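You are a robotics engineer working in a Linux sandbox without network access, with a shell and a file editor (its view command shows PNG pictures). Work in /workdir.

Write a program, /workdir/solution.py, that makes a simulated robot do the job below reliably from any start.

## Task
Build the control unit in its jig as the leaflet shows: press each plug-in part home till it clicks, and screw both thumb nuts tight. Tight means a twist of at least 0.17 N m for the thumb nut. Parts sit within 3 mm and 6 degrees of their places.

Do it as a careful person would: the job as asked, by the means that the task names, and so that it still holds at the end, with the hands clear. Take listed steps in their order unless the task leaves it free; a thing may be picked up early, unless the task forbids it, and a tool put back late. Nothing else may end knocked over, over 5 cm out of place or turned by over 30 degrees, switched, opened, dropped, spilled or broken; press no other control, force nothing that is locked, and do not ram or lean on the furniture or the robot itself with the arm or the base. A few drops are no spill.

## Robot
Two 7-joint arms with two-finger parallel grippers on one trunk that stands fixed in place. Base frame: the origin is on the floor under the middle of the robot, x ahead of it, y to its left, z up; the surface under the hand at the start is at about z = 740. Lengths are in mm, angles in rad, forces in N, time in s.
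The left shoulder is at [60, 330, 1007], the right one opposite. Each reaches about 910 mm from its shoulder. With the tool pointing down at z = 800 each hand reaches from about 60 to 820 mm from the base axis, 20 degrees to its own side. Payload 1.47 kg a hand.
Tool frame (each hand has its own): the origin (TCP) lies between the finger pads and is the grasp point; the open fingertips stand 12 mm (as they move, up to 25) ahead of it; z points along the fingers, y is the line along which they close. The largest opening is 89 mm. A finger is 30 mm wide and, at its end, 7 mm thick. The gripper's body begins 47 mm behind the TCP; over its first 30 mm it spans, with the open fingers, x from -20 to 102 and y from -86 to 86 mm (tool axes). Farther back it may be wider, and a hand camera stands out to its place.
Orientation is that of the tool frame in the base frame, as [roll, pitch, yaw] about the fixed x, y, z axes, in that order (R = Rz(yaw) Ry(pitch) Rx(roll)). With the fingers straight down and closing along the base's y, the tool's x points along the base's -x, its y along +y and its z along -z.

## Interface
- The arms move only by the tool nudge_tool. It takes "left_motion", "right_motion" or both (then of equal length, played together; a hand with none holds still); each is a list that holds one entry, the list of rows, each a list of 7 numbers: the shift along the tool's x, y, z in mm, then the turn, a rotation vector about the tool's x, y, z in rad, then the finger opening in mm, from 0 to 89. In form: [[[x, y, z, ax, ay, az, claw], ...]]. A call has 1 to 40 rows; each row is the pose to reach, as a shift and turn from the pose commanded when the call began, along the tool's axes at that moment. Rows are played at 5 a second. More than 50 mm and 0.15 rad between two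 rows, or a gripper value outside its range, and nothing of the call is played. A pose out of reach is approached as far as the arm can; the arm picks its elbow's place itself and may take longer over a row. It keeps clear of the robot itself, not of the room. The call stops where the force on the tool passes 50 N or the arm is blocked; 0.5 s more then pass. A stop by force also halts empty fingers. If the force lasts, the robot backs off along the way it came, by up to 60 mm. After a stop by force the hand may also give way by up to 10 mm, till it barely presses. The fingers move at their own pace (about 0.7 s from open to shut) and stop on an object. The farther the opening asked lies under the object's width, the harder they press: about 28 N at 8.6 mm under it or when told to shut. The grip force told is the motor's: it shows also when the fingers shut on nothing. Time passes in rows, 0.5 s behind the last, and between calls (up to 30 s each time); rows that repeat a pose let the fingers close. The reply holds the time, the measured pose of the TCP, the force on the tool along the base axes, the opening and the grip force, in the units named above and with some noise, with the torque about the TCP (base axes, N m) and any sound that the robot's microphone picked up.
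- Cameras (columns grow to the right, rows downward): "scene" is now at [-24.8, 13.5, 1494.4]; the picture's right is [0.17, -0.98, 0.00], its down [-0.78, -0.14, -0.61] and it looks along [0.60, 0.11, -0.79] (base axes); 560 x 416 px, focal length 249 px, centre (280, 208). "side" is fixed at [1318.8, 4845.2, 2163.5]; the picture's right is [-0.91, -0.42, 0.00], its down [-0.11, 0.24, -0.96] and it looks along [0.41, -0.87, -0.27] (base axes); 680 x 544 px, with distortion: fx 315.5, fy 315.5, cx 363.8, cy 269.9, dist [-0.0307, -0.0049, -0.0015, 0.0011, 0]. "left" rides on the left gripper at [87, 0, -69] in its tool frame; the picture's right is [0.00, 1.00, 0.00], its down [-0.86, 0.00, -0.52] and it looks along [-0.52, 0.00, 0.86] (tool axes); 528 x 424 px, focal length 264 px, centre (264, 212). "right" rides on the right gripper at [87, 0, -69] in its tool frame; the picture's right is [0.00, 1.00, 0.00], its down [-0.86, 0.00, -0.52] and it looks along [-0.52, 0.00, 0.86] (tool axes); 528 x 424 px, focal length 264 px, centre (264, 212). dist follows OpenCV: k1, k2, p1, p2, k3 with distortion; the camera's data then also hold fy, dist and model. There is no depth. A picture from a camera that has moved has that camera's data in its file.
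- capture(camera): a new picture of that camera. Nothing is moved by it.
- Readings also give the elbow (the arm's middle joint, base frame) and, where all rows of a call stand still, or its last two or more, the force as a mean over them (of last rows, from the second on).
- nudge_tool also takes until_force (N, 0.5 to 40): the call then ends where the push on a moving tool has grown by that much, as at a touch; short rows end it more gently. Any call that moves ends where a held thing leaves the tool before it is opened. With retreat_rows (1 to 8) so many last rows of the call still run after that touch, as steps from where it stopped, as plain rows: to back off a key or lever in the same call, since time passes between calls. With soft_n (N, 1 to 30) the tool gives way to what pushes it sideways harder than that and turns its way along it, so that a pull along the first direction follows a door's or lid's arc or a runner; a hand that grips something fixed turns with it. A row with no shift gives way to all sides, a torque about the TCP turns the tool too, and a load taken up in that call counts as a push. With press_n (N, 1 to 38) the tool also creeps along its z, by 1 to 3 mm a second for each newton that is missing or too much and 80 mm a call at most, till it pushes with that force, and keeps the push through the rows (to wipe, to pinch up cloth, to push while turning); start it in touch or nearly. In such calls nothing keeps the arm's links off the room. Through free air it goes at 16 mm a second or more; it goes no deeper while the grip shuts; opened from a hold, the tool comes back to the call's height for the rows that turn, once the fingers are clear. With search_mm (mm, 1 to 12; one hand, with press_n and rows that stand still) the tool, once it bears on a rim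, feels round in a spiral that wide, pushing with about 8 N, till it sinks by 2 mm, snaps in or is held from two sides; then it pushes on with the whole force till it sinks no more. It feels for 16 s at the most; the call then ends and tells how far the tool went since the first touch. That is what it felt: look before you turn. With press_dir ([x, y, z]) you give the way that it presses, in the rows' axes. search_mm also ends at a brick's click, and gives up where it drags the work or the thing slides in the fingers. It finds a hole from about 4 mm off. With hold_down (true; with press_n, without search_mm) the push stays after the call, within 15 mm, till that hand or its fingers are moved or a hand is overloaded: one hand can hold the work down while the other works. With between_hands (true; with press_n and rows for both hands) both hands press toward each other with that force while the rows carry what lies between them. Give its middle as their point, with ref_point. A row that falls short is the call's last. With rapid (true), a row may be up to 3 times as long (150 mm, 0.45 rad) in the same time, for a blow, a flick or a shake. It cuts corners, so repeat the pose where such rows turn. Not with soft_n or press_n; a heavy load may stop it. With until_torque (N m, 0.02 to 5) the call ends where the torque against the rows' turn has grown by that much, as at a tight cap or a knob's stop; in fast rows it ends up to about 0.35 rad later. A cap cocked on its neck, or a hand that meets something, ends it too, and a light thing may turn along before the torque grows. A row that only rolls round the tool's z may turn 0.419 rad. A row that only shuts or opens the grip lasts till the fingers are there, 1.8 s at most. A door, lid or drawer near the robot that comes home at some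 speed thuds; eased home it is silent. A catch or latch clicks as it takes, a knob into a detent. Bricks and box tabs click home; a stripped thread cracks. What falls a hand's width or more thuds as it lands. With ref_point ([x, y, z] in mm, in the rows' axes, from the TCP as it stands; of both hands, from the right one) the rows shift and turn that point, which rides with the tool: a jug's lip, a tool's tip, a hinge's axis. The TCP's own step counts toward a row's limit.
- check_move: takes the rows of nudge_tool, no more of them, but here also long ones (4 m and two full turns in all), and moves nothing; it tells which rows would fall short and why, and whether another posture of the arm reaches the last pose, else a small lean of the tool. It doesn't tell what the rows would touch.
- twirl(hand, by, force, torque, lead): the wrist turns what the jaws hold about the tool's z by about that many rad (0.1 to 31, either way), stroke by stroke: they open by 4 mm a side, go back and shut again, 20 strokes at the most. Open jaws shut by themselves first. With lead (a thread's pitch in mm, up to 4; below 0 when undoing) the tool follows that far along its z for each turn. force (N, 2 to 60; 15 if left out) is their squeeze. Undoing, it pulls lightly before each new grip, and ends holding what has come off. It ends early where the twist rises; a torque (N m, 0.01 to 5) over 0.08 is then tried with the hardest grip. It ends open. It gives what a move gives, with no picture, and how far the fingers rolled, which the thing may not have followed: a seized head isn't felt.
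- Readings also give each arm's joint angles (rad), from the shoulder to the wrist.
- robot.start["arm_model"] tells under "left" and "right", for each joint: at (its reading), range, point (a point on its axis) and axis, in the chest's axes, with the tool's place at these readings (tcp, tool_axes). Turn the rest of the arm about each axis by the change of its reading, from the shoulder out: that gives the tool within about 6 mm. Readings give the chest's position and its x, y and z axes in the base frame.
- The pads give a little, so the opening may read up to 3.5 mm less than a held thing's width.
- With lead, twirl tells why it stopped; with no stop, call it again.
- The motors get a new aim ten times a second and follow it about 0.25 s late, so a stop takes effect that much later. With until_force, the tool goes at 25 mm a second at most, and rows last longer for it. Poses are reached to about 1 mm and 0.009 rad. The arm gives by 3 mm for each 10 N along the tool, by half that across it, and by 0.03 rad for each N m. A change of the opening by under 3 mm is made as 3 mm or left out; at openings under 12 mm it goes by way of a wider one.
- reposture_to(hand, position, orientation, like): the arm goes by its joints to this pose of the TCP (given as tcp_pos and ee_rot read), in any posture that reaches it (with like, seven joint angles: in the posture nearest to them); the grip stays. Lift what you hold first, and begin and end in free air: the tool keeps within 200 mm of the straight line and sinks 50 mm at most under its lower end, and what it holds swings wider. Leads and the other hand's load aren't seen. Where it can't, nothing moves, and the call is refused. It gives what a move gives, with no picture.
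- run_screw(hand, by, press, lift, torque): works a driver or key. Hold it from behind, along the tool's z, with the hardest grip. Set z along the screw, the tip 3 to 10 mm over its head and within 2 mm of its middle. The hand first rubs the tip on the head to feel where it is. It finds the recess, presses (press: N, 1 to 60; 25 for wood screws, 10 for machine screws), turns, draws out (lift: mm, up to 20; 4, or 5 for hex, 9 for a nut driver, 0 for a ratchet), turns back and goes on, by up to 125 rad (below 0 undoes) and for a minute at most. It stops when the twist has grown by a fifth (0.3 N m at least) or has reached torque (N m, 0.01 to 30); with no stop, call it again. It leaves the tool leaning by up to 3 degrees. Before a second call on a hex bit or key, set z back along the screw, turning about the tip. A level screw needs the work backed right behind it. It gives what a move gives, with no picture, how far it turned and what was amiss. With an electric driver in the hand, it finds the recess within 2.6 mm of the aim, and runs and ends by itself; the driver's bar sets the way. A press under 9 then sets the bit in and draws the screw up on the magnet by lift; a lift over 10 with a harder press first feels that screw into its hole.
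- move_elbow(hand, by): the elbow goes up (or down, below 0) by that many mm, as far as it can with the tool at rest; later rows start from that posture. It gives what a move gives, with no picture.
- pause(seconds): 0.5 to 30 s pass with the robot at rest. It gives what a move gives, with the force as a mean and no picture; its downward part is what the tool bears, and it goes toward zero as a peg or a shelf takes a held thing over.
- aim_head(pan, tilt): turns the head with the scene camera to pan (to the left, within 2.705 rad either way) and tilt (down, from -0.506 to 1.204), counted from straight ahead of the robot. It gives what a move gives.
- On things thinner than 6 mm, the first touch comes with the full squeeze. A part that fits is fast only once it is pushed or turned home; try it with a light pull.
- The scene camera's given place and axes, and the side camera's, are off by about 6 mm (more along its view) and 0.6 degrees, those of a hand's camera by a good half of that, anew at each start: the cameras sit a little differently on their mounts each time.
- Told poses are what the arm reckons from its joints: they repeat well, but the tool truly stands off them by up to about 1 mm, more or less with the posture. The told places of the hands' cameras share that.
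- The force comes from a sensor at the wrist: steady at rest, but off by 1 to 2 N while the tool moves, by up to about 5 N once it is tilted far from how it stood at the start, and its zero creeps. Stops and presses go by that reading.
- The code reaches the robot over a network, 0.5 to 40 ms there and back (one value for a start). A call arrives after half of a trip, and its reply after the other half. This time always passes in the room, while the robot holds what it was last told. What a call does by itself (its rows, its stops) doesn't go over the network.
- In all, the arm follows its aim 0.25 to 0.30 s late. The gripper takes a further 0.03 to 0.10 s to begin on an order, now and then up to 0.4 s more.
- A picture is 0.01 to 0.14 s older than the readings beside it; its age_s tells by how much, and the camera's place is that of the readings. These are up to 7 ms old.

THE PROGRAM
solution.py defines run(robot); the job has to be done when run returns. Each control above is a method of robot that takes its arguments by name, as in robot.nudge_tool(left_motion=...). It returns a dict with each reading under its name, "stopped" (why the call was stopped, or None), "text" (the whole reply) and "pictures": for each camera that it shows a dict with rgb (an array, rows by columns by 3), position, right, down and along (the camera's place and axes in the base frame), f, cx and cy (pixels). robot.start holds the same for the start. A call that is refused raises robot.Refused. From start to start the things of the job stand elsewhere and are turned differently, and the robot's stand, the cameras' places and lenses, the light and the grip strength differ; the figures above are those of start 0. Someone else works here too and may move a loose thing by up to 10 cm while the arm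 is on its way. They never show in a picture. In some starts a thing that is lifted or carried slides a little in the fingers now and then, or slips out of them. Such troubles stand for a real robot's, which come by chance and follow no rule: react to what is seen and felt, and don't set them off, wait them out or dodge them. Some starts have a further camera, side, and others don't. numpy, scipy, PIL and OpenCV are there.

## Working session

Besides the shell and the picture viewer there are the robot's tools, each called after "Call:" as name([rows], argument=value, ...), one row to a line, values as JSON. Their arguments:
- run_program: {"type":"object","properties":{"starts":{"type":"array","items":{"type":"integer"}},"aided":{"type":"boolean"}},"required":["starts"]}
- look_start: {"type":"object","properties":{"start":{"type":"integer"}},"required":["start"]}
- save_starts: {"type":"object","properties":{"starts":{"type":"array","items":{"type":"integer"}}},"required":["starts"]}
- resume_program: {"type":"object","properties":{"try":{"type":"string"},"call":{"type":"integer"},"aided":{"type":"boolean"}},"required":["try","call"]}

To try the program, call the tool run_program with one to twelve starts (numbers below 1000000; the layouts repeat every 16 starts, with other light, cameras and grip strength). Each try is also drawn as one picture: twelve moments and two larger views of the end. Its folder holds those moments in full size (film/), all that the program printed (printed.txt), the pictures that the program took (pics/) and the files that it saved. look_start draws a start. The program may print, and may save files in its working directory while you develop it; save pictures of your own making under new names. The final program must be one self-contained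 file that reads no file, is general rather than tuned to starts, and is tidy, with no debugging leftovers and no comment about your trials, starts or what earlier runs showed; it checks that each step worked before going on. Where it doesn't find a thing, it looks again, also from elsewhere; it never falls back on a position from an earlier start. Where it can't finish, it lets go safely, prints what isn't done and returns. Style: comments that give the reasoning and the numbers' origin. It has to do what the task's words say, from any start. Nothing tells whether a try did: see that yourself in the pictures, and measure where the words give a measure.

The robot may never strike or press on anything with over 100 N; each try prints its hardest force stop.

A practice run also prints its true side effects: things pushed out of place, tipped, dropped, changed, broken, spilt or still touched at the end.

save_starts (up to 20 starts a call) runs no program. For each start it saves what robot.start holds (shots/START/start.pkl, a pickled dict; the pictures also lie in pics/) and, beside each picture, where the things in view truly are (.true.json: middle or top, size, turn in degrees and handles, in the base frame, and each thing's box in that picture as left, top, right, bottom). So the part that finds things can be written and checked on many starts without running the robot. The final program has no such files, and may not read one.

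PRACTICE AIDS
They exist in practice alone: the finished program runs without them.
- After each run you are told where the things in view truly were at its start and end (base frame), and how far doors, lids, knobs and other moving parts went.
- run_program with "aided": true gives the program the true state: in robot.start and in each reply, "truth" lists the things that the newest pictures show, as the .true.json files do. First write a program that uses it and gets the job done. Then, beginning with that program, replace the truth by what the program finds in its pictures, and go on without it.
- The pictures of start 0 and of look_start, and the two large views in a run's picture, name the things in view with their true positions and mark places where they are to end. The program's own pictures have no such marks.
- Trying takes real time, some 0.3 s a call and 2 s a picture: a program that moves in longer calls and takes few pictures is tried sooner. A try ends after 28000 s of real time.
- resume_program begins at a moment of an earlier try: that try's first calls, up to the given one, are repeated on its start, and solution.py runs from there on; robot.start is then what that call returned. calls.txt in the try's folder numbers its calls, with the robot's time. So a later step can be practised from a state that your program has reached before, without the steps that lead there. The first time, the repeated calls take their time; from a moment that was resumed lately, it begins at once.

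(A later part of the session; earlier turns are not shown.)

View /workdir/v/scenes.png

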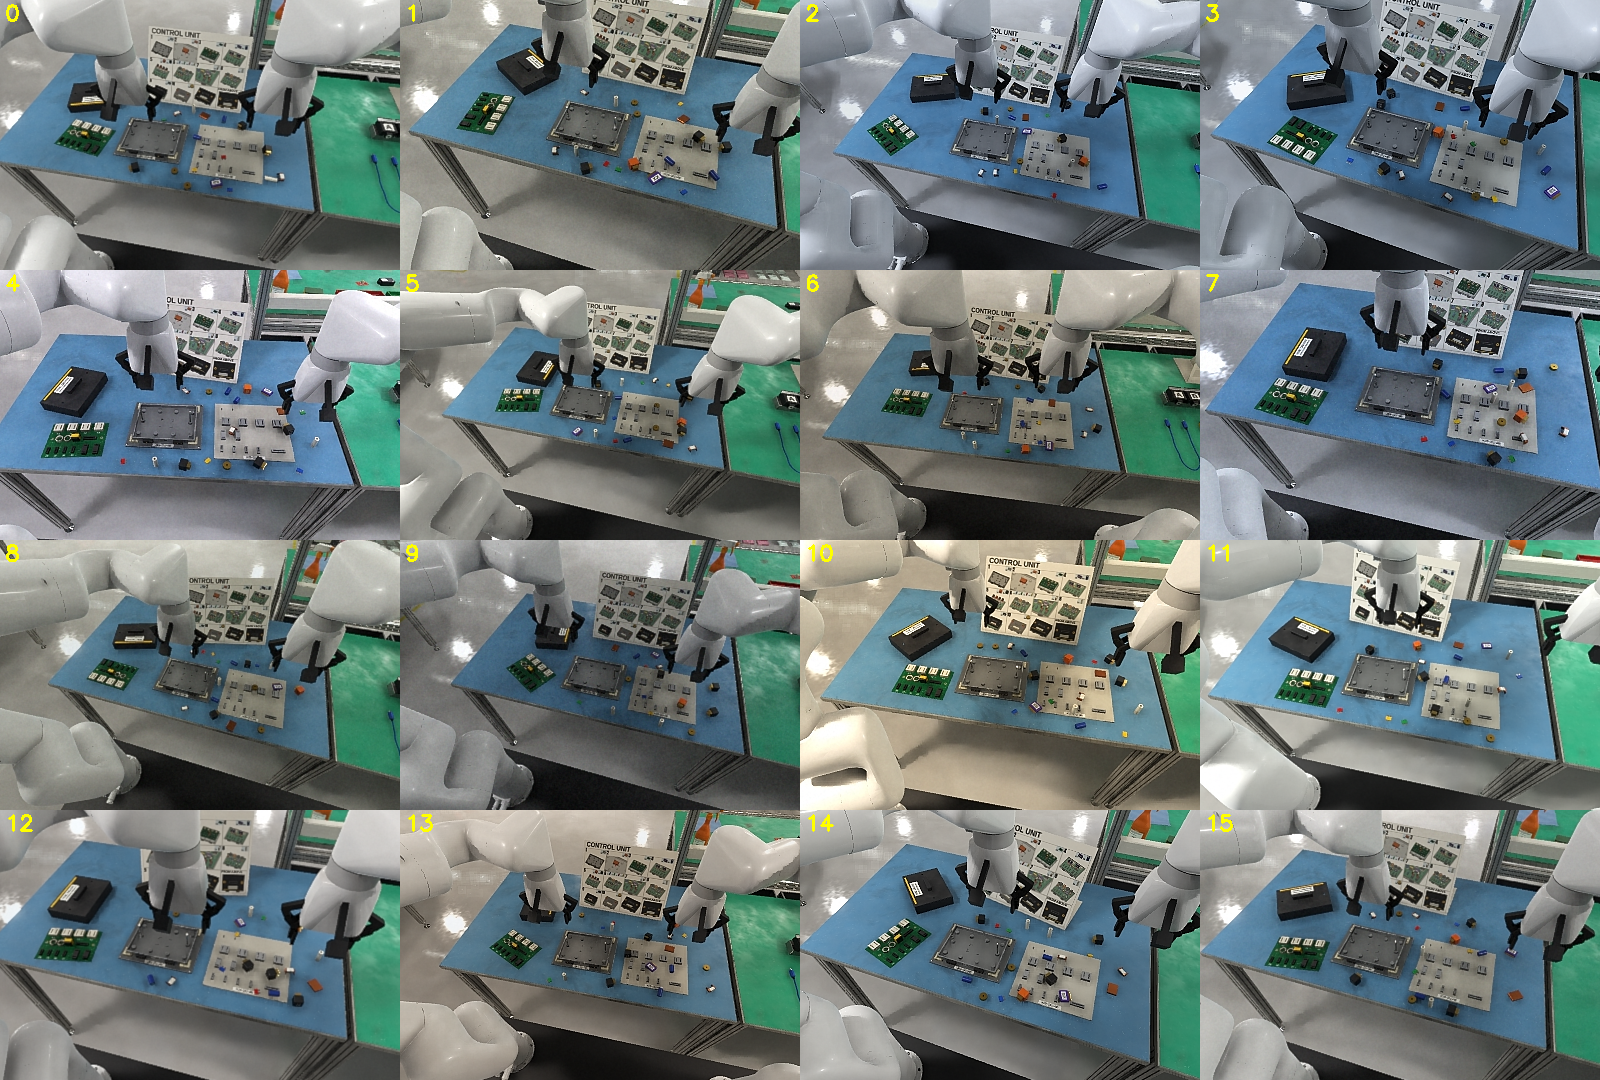

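```bash
cd /workdir; cat > dev/base0.py <<'E'
import numpy as np, pickle, json
from scipy.spatial.transform import Rotation as Rot
def pose(r,h):
    return np.array(r[h+'_tcp_pos'],float), Rot.from_euler('xyz',r[h+'_ee_rot']).as_matrix()
CAM_P=np.array([87,0,-69.]); 
CAM_R=np.array([[0,1,0],[-0.8556,0,-0.5176],[-0.5176,0,0.8556]]).T
def cam_pose(eye,target,down):
    a=np.array(target,float)-eye; a/=np.linalg.norm(a)
    d=np.array(down,float); d-=a*(a@d); d/=np.linalg.norm(d)
    Rc=np.array([np.cross(d,a),d,a]).T
    R=Rot.from_matrix(Rc@CAM_R.T).as_matrix()
    return np.array(eye)-R@CAM_P,R
class B:
    def __init__(s,robot):
        s.r=robot; s.last=robot.start; s.pics=[]
    def move(s,h,p,R,g=89,step=40,**k):
        p0,R0=pose(s.last,h)
        d=R0.T@(np.array(p)-p0); w=Rot.from_matrix(R0.T@R).as_rotvec()
        n=int(max(1,np.ceil(np.linalg.norm(d)/step),np.ceil(np.linalg.norm(w)/0.14)))
        rows=[[*(d*i/n),*(w*i/n),g] for i in range(1,n+1)]
        s.last=s.r.nudge_tool(**{h+'_motion':[[[float(x) for x in r] for r in rows]]},**k)
        p1,R1=pose(s.last,h)
        print('move',h,np.round(p,1),'err',np.round(p1-p,1),np.round(Rot.from_matrix(R1@R.T).as_rotvec(),3),s.last['stopped'],s.last[h+'_joint angles'])
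        return s.last
    def cap(s,h,tag=''):
        r=s.r.capture(camera=h)
        s.pics.append(dict(tag=tag,cam=h,pic=r['pictures'][h],read={k:v for k,v in r.items() if k!='pictures'}))
        return r
    def save(s):
        pickle.dump(s.pics,open('pics.pkl','wb'))
E
cat dev/base0.py > solution.py; cat >> solution.py <<'E'
def run(robot):
    b=B(robot)
    print(json.dumps(robot.start.get('truth'))[:1500])
    D=np.diag([-1.,1,-1])
    r=b.move('right',[350,-350,1050],D)
    print(r['text']); print(list(r.keys()), list(r['pictures']))
    b.move('left',*cam_pose([560,200,1050],[850,200,850],[0,0,1]))
    r=b.cap('left','leaf'); print(r['text'])
    for y in (280,200,120):
        for z in (980,900):
            b.move('left',*cam_pose([660,y,z],[850,y,z-90],[0,0,1]))
            b.cap('left','leaf')
    b.move('left',[500,300,1000],D)
    for x,y in ((530,570),(540,290),(530,30)):
        b.move('left',*cam_pose([x,y,930],[x,y,740],[1,0,0]))
        b.cap('left','top')
        b.move('left',*cam_pose([x,y,990],[x,y,740],[1,0,0]))
    b.save()
E
```

```text
(no output)
```

Call:
run_program(starts=[0], aided=true)

```text
start 0: the program ran to its end; ended at 26 s after 25 calls; force stops 0; side effects: none; picture: runs/002_start0/film.png
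truly, at the start (base frame, mm): copper block middle [724.0, 120.0, 744.0], turned -114.0 degrees; power board middle [527.0, 569.0, 752.0], turned -99.0 degrees; unit cover middle [746.0, 616.0, 769.0], turned -73.0 degrees; white spacer middle [453.0, -157.0, 746.0], turned 174.0 degrees; white spacer middle [738.0, 170.0, 761.0], turned 84.0 degrees; black relay middle [412.0, 326.0, 754.0], turned 117.0 degrees; orange relay middle [703.0, -208.0, 754.0], turned 108.0 degrees; black relay middle [676.0, -38.0, 759.0], turned 0.0 degrees; black relay middle [569.0, -142.0, 758.0], turned -84.0 degrees; yellow fuse middle [442.0, 111.0, 748.0], turned -170.0 degrees; red fuse middle [515.0, 15.0, 748.0], turned -168.0 degrees; green fuse middle [668.0, 286.0, 746.0], turned 0.0 degrees; blue fuse middle [386.0, -20.0, 742.0], turned -173.0 degrees; bus link middle [468.0, -191.0, 746.0], turned 100.0 degrees; bus link middle [711.0, 235.0, 746.0], turned -138.0 degrees; logic module middle [402.0, 28.0, 744.0], turned 112.0 degrees
truly, at the end (base frame, mm): copper block middle [724.0, 120.0, 744.0], turned -114.0 degrees; power board middle [527.0, 569.0, 752.0], turned -99.0 degrees; unit cover middle [746.0, 616.0, 769.0], turned -73.0 degrees; white spacer middle [453.0, -157.0, 746.0], turned 174.0 degrees; black relay middle [412.0, 326.0, 754.0], turned 117.0 degrees; orange relay middle [703.0, -208.0, 754.0], turned 108.0 degrees; black relay middle [676.0, -38.0, 759.0], turned 0.0 degrees; black relay middle [569.0, -142.0, 758.0], turned -84.0 degrees; yellow fuse middle [442.0, 111.0, 748.0], turned -170.0 degrees; red fuse middle [515.0, 15.0, 748.0], turned -168.0 degrees; blue fuse middle [386.0, -20.0, 742.0], turned -173.0 degrees; bus link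 middle [468.0, -191.0, 746.0], turned 100.0 degrees; logic module middle [402.0, 28.0, 744.0], turned 112.0 degrees; blue capacitor middle [590.0, 129.0, 755.0], turned -12.0 degrees; thumb nut middle [377.0, 124.0, 747.0], turned 126.0 degrees; blue capacitor middle [711.0, 36.0, 749.0], turned -2.0 degrees

right joints allow a turn about the tool's z of: [6.283, -1.396]
chest position: [0.1, 0.1, 1007.0]
chest axes: [[1.0, 0.0, 0.0], [0.0, 1.0, 0.0], [0.0, 0.0, 1.0]]
head pan, tilt: [0.173, 0.913]
['stopped', 'text', 'time_s', 'left_tcp_pos', 'left_ee_rot', 'left_contact_force', 'left_torque', 'left_finger_gap', 'left_grasp_force', 'left_joint angles', 'left_elbow', 'right_tcp_pos', 'right_ee_rot', 'right_contact_force', 'right_torque', 'right_finger_gap', 'right_grasp_force', 'right_joint angles', 'right_elbow', "right joints allow a turn about the tool's z of", 'chest position', 'chest axes', 'head pan, tilt', 'truth', 'pictures'] []
move left [ 667.7  200.  1022.8] err [-0.4  0.5  0.5] [0.006 0.004 0.004] None [2.306, -0.55, -1.808, 1.73, -0.846, 0.986, -2.402]
taken
move left [770.6 280.  970.4] err [ 1.2 -1.8 -0.1] [-0.005  0.    -0.005] None [2.421, -0.785, -2.054, 1.555, -1.096, 0.749, -2.45]
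move left [770.6 280.  890.4] err [-0.2  0.2 -0.5] [-0.003 -0.006 -0.004] None [2.457, -0.869, -2.164, 1.613, -1.269, 0.623, -2.311]
move left [770.6 200.  970.4] err [0.9 1.  0.1] [0.001 0.003 0.002] None [2.604, -0.796, -2.093, 1.489, -1.141, 0.82, -2.318]
move left [770.6 200.  890.4] err [-0.3 -0.4  0.2] [ 0.005 -0.004  0.003] None [2.649, -0.867, -2.211, 1.55, -1.283, 0.686, -2.185]
move left [770.6 120.  970.4] err [-0.2  0.8 -0.5] [ 0.    -0.003  0.002] None [2.805, -0.846, -2.122, 1.372, -1.194, 0.904, -2.218]
move left [770.6 120.  890.4] err [ 0.5 -0.5  0.5] [-0.003  0.001  0.002] None [2.838, -0.922, -2.229, 1.426, -1.293, 0.778, -2.11]
move left [ 500  300 1000] err [ 0.8  1.4 -0.4] [ 0.002 -0.005  0.001] None [1.588, -0.599, -1.257, 2.042, -0.585, 1.346, -2.606]
move left [568.7 570.  825.9] err [-1.9 -2.7  0.9] [-0.001  0.006 -0.001] None [2.264, -1.436, -1.588, 0.944, -1.407, 2.185, -3.06]
move left [568.7 570.  885.9] err [ -1.4  -2.3 -36.8] [ 0.    -0.001  0.004] None [2.272, -1.466, -1.449, 0.923, -1.515, 2.272, -3.054]
move left [578.7 290.  825.9] err [-0.4  0.6 -0.3] [ 0.    -0.     0.001] None [2.531, -1.588, -1.37, 1.187, -1.314, 2.194, -2.433]
move left [578.7 290.  885.9] err [-0.2 -0.4 -0.3] [-0.003 -0.001  0.   ] None [2.569, -1.487, -1.332, 1.108, -1.244, 2.265, -2.433]
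move left [568.7  30.  825.9] err [ 0.3 34.5  7.5] [ 0.     0.002 -0.002] None [3.061, -1.438, -1.623, 0.841, -1.033, 2.004, -2.285]
move left [568.7  30.  885.9] err [  0.3  33.1 -49.3] [-0.001  0.002 -0.003] None [3.068, -1.435, -1.623, 0.829, -1.031, 2.009, -2.286]
```

```bash
cd /workdir; ls runs/002_start0 runs/002_start0/pics; head -c 5000 runs/002_start0/printed.txt | tail -c 3500; cat > dev/mont.py <<'E'
import sys,cv2,numpy as np
def mont(files,out,cols=2,scale=1.5,rot=False):
    ims=[]
    for f in files:
        im=cv2.imread(f) if isinstance(f,str) else f
        if rot: im=im[::-1,::-1]
        im=cv2.resize(im,None,fx=scale,fy=scale,interpolation=cv2.INTER_CUBIC if scale>1 else cv2.INTER_AREA)
        if isinstance(f,str): cv2.putText(im,f.split('/')[-1][:-4],(3,14),0,0.5,(0,255,255),1)
        ims.append(im)
    H=max(i.shape[0] for i in ims);W=max(i.shape[1] for i in ims)
    ims=[cv2.copyMakeBorder(i,0,H-i.shape[0],0,W-i.shape[1],0) for i in ims]
    while len(ims)%cols: ims.append(np.zeros_like(ims[0]))
    cv2.imwrite(out,np.vstack([np.hstack(ims[i:i+cols]) for i in range(0,len(ims),cols)]))
if __name__=='__main__':
    mont(sys.argv[5:],sys.argv[1],int(sys.argv[2]),float(sys.argv[3]),sys.argv[4]=='1')
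E
python3 dev/mont.py v/a.png 1 3 1 $(ls runs/002_start0/pics/*left.png | sed -n 2p); ls runs/002_start0/pics/*left.png
```

```text
runs/002_start0:
calls.txt
film
film.png
pics
pics.pkl
printed.txt
solution.py

runs/002_start0/pics:
000_left.json
000_left.png
000_right.json
000_right.png
000_scene.json
000_scene.png
000_side.json
000_side.png
003_left.json
003_left.png
006_left.json
006_left.png
008_left.json
008_left.png
010_left.json
010_left.png
012_left.json
012_left.png
015_left.json
015_left.png
017_left.json
017_left.png
021_left.json
021_left.png
024_left.json
024_left.png
028_left.json
028_left.png
84.0, "tilt": 89, "foot_top_z": [740.0, 775.0]}, {"name": "yellow fuse", "centre": [442.0, 111.0, 748.0], "size": [5.0, 19.0, 19.0], "yaw": -170.0, "tilt": 90, "foot_top_z": [746.0, 751.0]}, {"name": "red fuse", "centre": [515.0, 15.0, 748.0], "size": [5.0, 19.0, 19
move right [ 350 -350 1050] err [-1.   0.  -0.7] [ 0.004 -0.    -0.001] None [0.581, -0.752, -0.454, 2.363, -0.302, 1.48, -2.876]
time_s: 2.0
left_tcp_pos: [387.6, 252.5, 1064.5]
left_ee_rot: [3.141, 0.002, 3.141]
left_contact_force: [0.3, 0.0, -0.2]
left_torque: [0.0, 0.04, 0.0]
left_finger_gap: 88.9
left_grasp_force: 0.1
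left_joint angles: [1.422, -0.824, -0.789, 2.182, -0.55, 1.604, -2.339]
left_elbow: [69.1, 522.9, 1233.0]
right_tcp_pos: [349.0, -350.0, 1049.3]
right_ee_rot: [3.138, 0.0, 3.141]
right_contact_force: [-0.2, 0.4, -0.2]
right_torque: [-0.07, -0.03, 0.01]
right_finger_gap: 88.9
right_grasp_force: 0.0
right_joint angles: [0.581, -0.752, -0.454, 2.363, -0.302, 1.48, -2.876]
right_elbow: [-65.9, -440.0, 1252.8]
right joints allow a turn about the tool's z of: [6.283, -1.396]
chest position: [0.1, 0.1, 1007.0]
chest axes: [[1.0, 0.0, 0.0], [0.0, 1.0, 0.0], [0.0, 0.0, 1.0]]
head pan, tilt: [0.173, 0.913]
['stopped', 'text', 'time_s', 'left_tcp_pos', 'left_ee_rot', 'left_contact_force', 'left_torque', 'left_finger_gap', 'left_grasp_force', 'left_joint angles', 'left_elbow', 'right_tcp_pos', 'right_ee_rot', 'right_contact_force', 'right_torque', 'right_finger_gap', 'right_grasp_force', 'right_joint angles', 'right_elbow', "right joints allow a turn about the tool's z of", 'chest position', 'chest axes', 'head pan, tilt', 'truth', 'pictures'] []
move left [ 667.7  200.  1022.8] err [-0.4  0.5  0.5] [0.006 0.004 0.004] None [2.306, -0.55, -1.808, 1.73, -0.846, 0.986, -2.402]
taken
move left [770.6 280.  970.4] err [ 1.2 -1.8 -0.1] [-0.005  0.    -0.005] None [2.421, -0.785, -2.054, 1.555, -1.096, 0.749, -2.45]
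move left [770.6 280.  890.4] err [-0.2  0.2 -0.5] [-0.003 -0.006 -0.004] None [2.457, -0.869, -2.164, 1.613, -1.269, 0.623, -2.311]
move left [770.6 200.  970.4] err [0.9 1.  0.1] [0.001 0.003 0.002] None [2.604, -0.796, -2.093, 1.489, -1.141, 0.82, -2.318]
move left [770.6 200.  890.4] err [-0.3 -0.4  0.2] [ 0.005 -0.004  0.003] None [2.649, -0.867, -2.211, 1.55, -1.283, 0.686, -2.185]
move left [770.6 120.  970.4] err [-0.2  0.8 -0.5] [ 0.    -0.003  0.002] None [2.805, -0.846, -2.122, 1.372, -1.194, 0.904, -2.218]
move left [770.6 120.  890.4] err [ 0.5 -0.5  0.5] [-0.003  0.001  0.002] None [2.838, -0.922, -2.229, 1.426, -1.293, 0.778, -2.11]
move left [ 500  300 1000] err [ 0.8  1.4 -0.4] [ 0.002 -0.005  0.001] None [1.588, -0.599, -1.257, 2.042, -0.585, 1.346, -2.606]
move left [568.7 570.  825.9] err [-1.9 -2.7  0.9] [-0.001  0.006 -0.001] None [2.264, -1.436, -1.588, 0.944, -1.407, 2.185, -3.06]
move left [568.7 570.  885.9] err [ -1.4  -2.3 -36.8] [ 0.    -0.001  0.004] None [2.272, -1.466, -1.449, 0.923, -1.515, 2.272, -3.054]
move left [578.7 290.  825.9] err [-0.4  0.6 -0.3] [ 0.    -0.     0.001] None [2.531, -1.588, -1.37, 1.187, -1.314, 2.194, -2.433]
move left [578.7 290.  885.9] err [-0.2 -0.4 -0.3] [-0.003 -0.001  0.   ] None [2.569, -1.487, -1.332, 1.108, -1.244, 2.265, -2.433]
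move left [568.7  30.  825.9] err [ 0.3 34.5  7.5] [ 0.     0.002 -0.002] None [3.061, -1.438, -1.623, 0.841, -1.033, 2.004, -2.285]
move left [568.7  30.  885.9] err [  0.3  33.1 -49.3] [-0.001  0.002 -0.003] None [3.068, -1.435, -1.623, 0.829, -1.031, 2.009, -2.286]
runs/002_start0/pics/000_left.png
runs/002_start0/pics/003_left.png
runs/002_start0/pics/006_left.png
runs/002_start0/pics/008_left.png
runs/002_start0/pics/010_left.png
runs/002_start0/pics/012_left.png
runs/002_start0/pics/015_left.png
runs/002_start0/pics/017_left.png
runs/002_start0/pics/021_left.png
runs/002_start0/pics/024_left.png
runs/002_start0/pics/028_left.png
```

View /workdir/v/a.png

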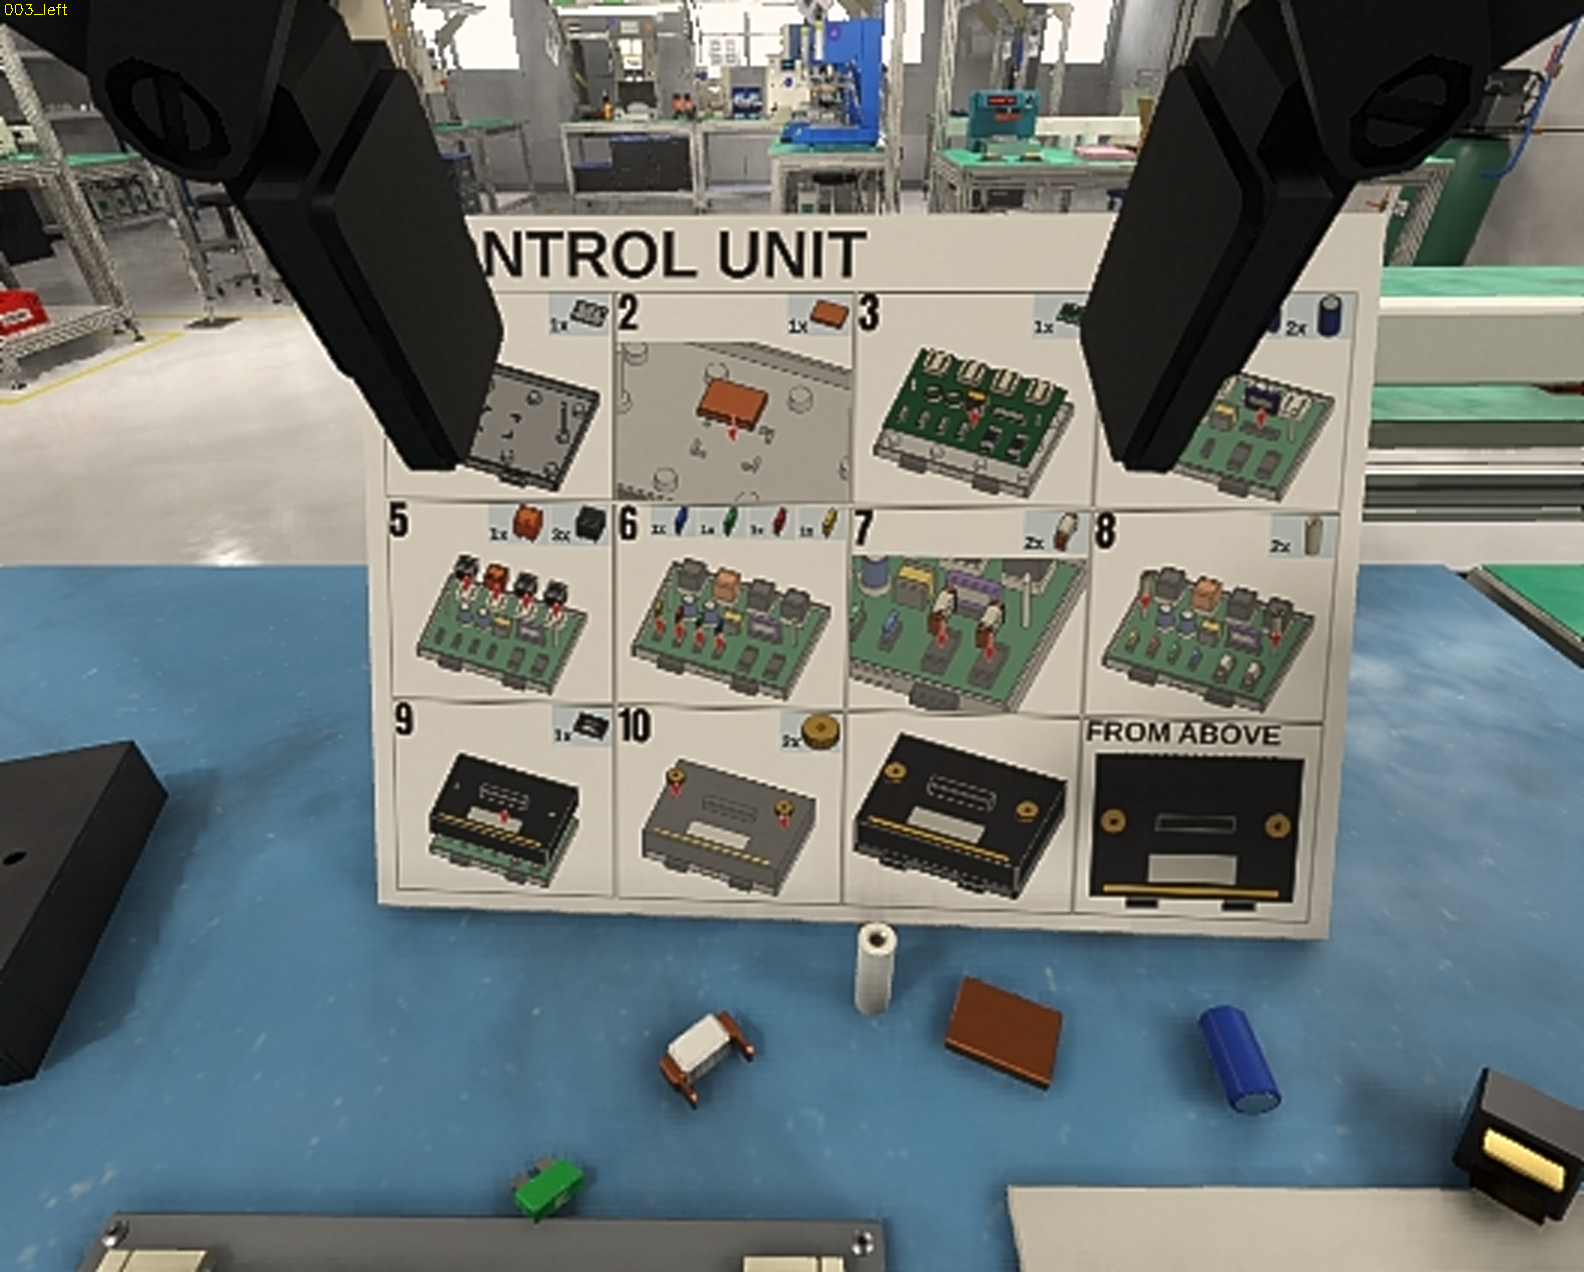

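```bash
cd /workdir; P=runs/002_start0/pics; python3 dev/mont.py v/a.png 2 1.8 1 $P/006_left.png $P/015_left.png $P/008_left.png $P/017_left.png;  python3 dev/mont.py v/b.png 2 1.8 1 $P/021_left.png $P/024_left.png $P/028_left.png $P/012_left.png
```

```text
(no output)
```

View /workdir/v/a.png

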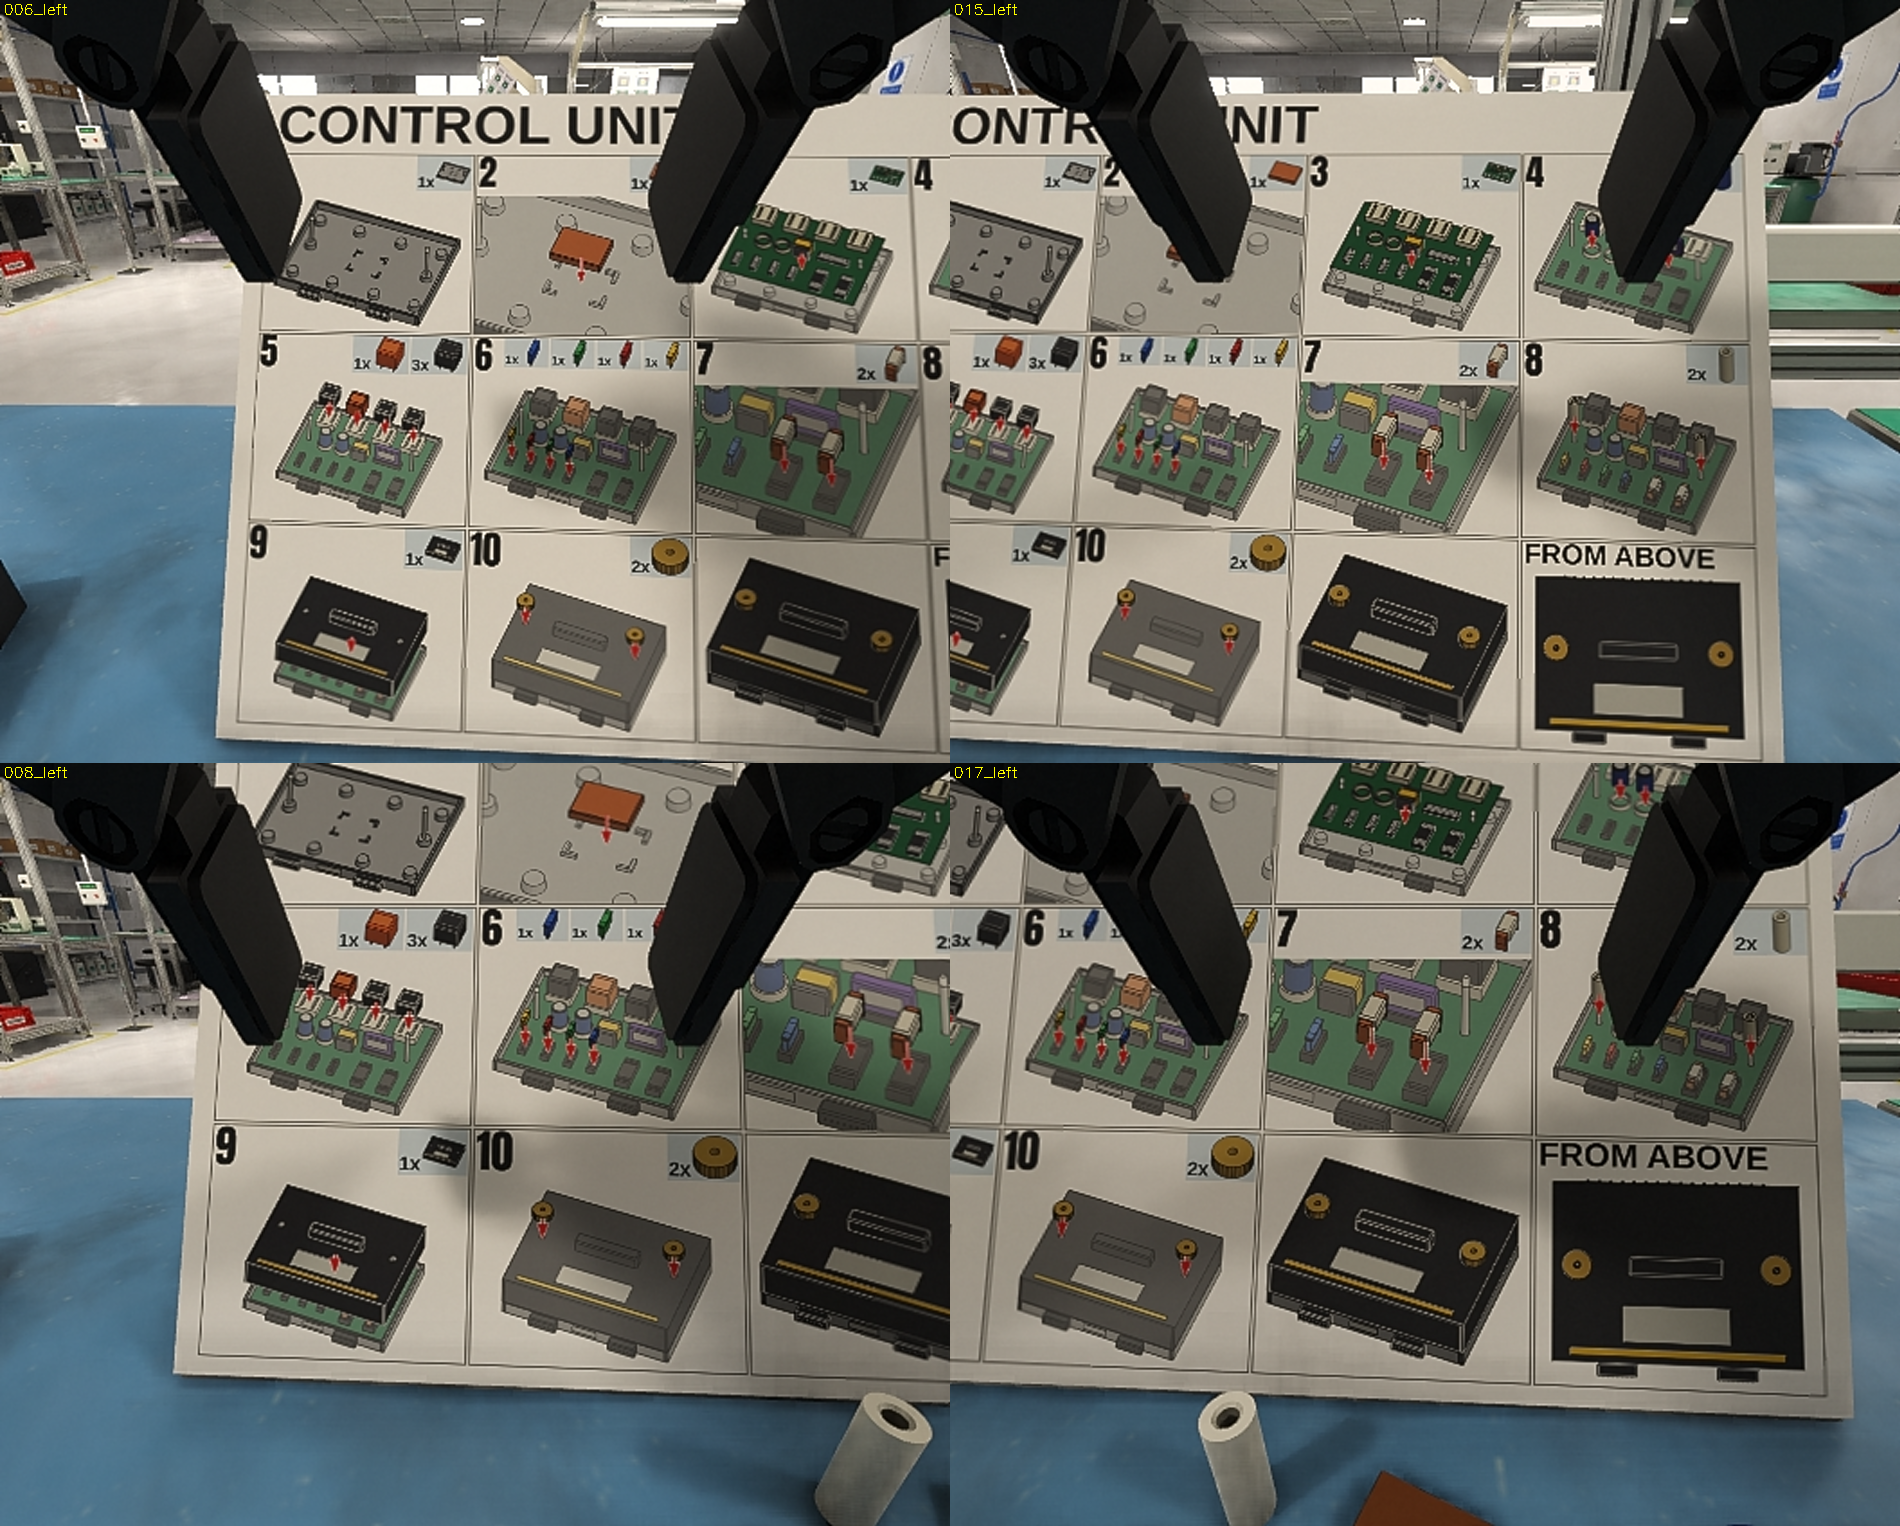

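View /workdir/v/b.png

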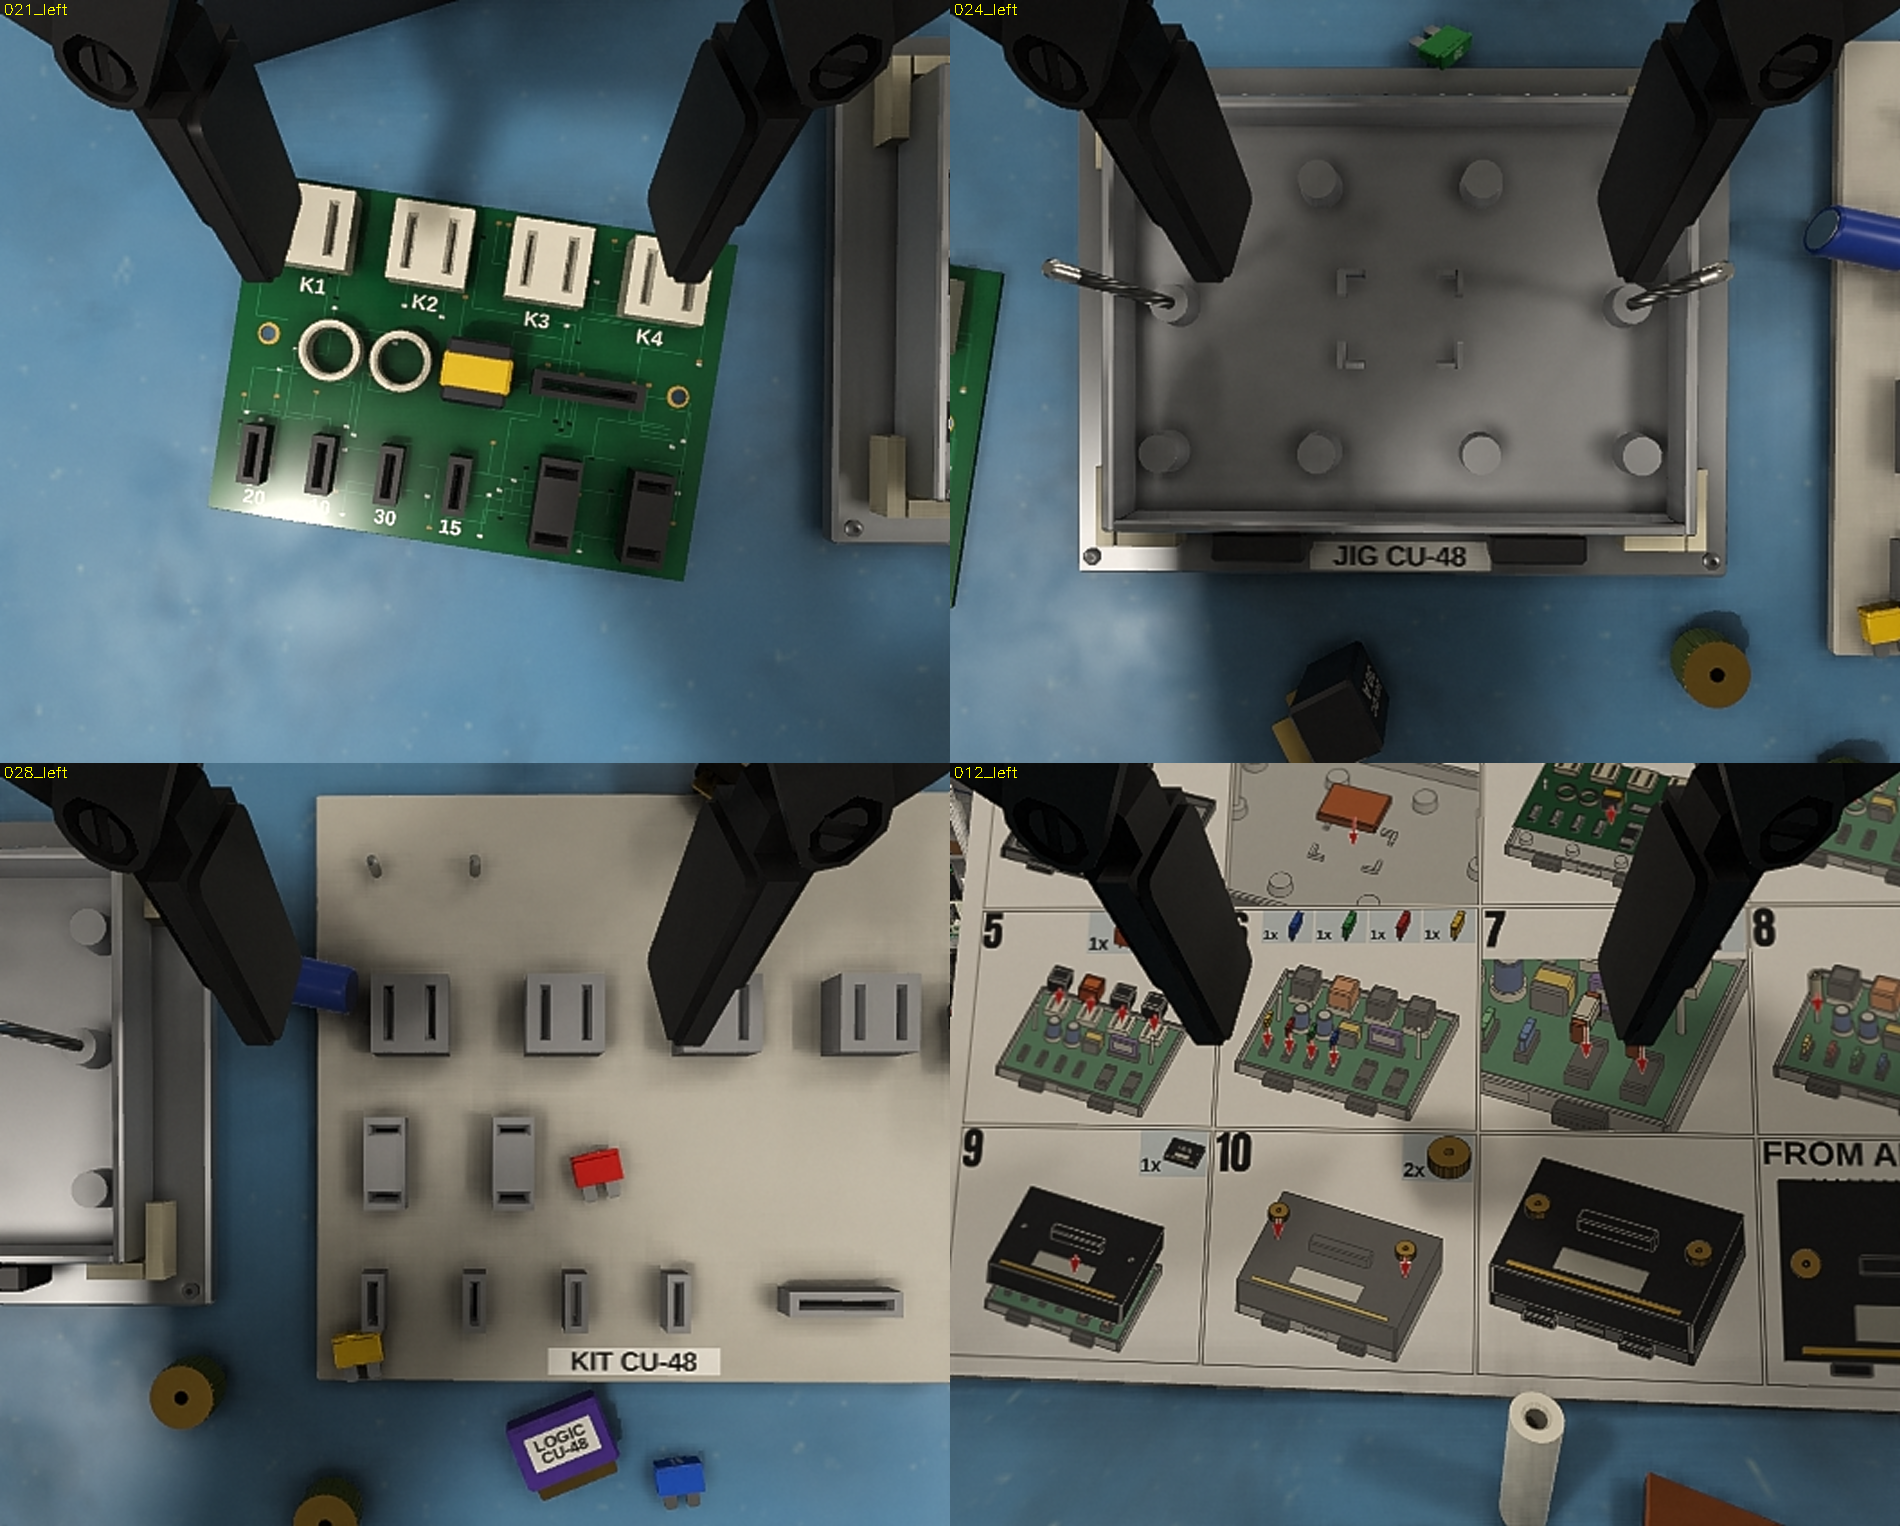

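```bash
cd /workdir
cat > dev/kin0.py <<'E'
class Kin:
    def __init__(s,m,chest):
        s.at=np.array(m['at']); s.lim=np.array(m['range']); s.pt=np.array(m['point'])+chest
        s.ax=np.array(m['axis']); s.ax/=np.linalg.norm(s.ax,axis=1)[:,None]
        s.p=np.array(m['tcp'])+chest; s.R=Rot.from_matrix(np.array(m['tool_axes']).T).as_matrix()
    def fk(s,q):
        Rs=Rot.from_rotvec(s.ax*(q-s.at)[:,None]).as_matrix()
        R=np.eye(3);t=np.zeros(3);A=[];P=[]
        for i in range(7):
            A.append(R@s.ax[i]);P.append(R@s.pt[i]+t)
            t=t+R@(s.pt[i]-Rs[i]@s.pt[i]);R=R@Rs[i]
        return R@s.p+t,R@s.R,np.array(A),np.array(P)
    def ik(s,p,R,q0=None):
        best=None
        az=np.arctan2(p[1]-s.pt[0,1],p[0]-s.pt[0,0])*s.ax[0,2]
        for q7 in ((-2,0,2) if q0 is None else (0,)):
            q=np.array([az,0,0,1.2,0,1.2,q7]) if q0 is None else np.array(q0)
            for it in range(60):
                p1,R1,A,P=s.fk(q)
                e=np.r_[(p-p1)/300,Rot.from_matrix(R@R1.T).as_rotvec()]
                J=np.vstack([np.cross(A,p1-P).T/300,A.T]); J[:,2]*=0.1
                dq=J.T@np.linalg.solve(J@J.T+1e-4*np.eye(6),e); dq[2]*=0.1
                q=np.clip(q+dq*min(1,0.5/(abs(dq).max()+1e-9)),s.lim[:,0]+.03,s.lim[:,1]-.03)
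                if abs(e).max()<1e-4: return q
        return None
def rep(b,h,p,R):
    k=Kin(b.r.start['arm_model'][h],np.array(b.r.start['chest position']))
    p=np.array(p,float)
    q=k.ik(p,R)
    try:
        b.last=b.r.reposture_to(hand=h,position=p.tolist(),orientation=Rot.from_matrix(R).as_euler('xyz').tolist(),**({} if q is None else dict(like=q.tolist())))
    except b.r.Refused as e:
        print('refused',e); return
    p1,R1=pose(b.last,h)
    print('rep',h,b.last['time_s'],np.round(p,1),'err',np.round(p1-p,1),np.round(Rot.from_matrix(R1@R.T).as_rotvec(),3),b.last['stopped'],b.last[h+'_joint angles'],None if q is None else np.round(q,2))
def down(yaw):
    c,s=np.cos(yaw),np.sin(yaw)
    return np.array([[c,s,0],[s,-c,0],[0,0,-1.]]).T
E
cat dev/base0.py dev/kin0.py > solution.py; cat >> solution.py <<'E'
import os,time
def run(robot):
    b=B(robot); t0=time.time()
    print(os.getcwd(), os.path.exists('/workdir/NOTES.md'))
    def N(h,rows,**k):
        r=b.last=robot.nudge_tool(**{h+'_motion':[[[float(x) for x in r] for r in rows]]},**k)
        print(' n',h,r['time_s'],np.round(rows[-1],2).tolist(),r[h+'_tcp_pos'],r[h+'_ee_rot'],r[h+'_contact_force'],r[h+'_finger_gap'],r['stopped'], [l for l in r['text'].split('\n') if not l.startswith(('left','right','chest','head','time'))])
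        return r
    rep(b,'left',[450,450,950],down(0))
    rep(b,'left',[400,470,830],down(0))
    for d in ([0,0,0],[.3,0,0],[.3,0,0],[.3,0,0],[-.3,0,0],[-.3,0,0],[-.3,0,0],[0,.5,0],[0,-.5,0],[0,0,5],[0,0,5],[0,0,5],[0,0,-15],[0,0,0]):
        N('left',[[*d,0,0,0,89]])
    for g in (89,40,20,0):
        rep(b,'left',[400,470,785],down(0))
        N('left',[[0,0,0,0,0,0,g]]*2)
        N('left',[[0,0,z,0,0,0,g] for z in range(1,41)],until_force=3)
        N('left',[[0,0,0,0,0,0,g]]*2)
        N('left',[[0,0,-40,0,0,0,g]])
    for t in (-15,15,30,45,60):
        R=Rot.from_euler('y',np.radians(t)).as_matrix()@down(0)
        R=Rot.from_euler('z',-np.pi/2).as_matrix()@R
        rep(b,'left',[400,470,850],R)
        d=R.T@[0,0,-1]
        N('left',[[*(d*z),0,0,0,20] for z in (35,70)])
        N('left',[[*(d*z),0,0,0,20] for z in range(1,41)],until_force=3)
        N('left',[[0,0,0,0,0,0,20]]*2)
        N('left',[[*(d*z),0,0,0,20] for z in (-45,-90)])
    print('real',time.time()-t0)
    # hand-over pose
    c=np.array([480,0,920.]); s=np.sqrt(.5)
    zA=np.array([0,s,-s]); zB=np.array([0,-s,-s])
    RA=np.array([zB,np.cross(zA,zB),zA]).T
    xB=np.array([1.,0,0]); RB=np.array([xB,np.cross(zB,xB),zB]).T
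    rep(b,'left',[450,300,1000],down(0))
    rep(b,'right',c-zA*20,RA)
    N('right',[[0,0,0,0,0,0,19]]*2)
    rep(b,'left',c-zB*100,RB)
    N('left',[[0,0,0,0,0,0,14]]*2)
    b.cap('left');b.cap('right')
    N('left',[[0,0,45,0,0,0,14]])
    b.cap('left');b.cap('right')
    N('left',[[0,0,z,0,0,0,14] for z in range(1,31)],until_force=3)
    b.cap('left');b.cap('right');b.cap('scene')
    N('left',[[0,0,-45,0,0,0,89]])
    print('real',time.time()-t0)
    b.save()
E
```

```text
(no output)
```

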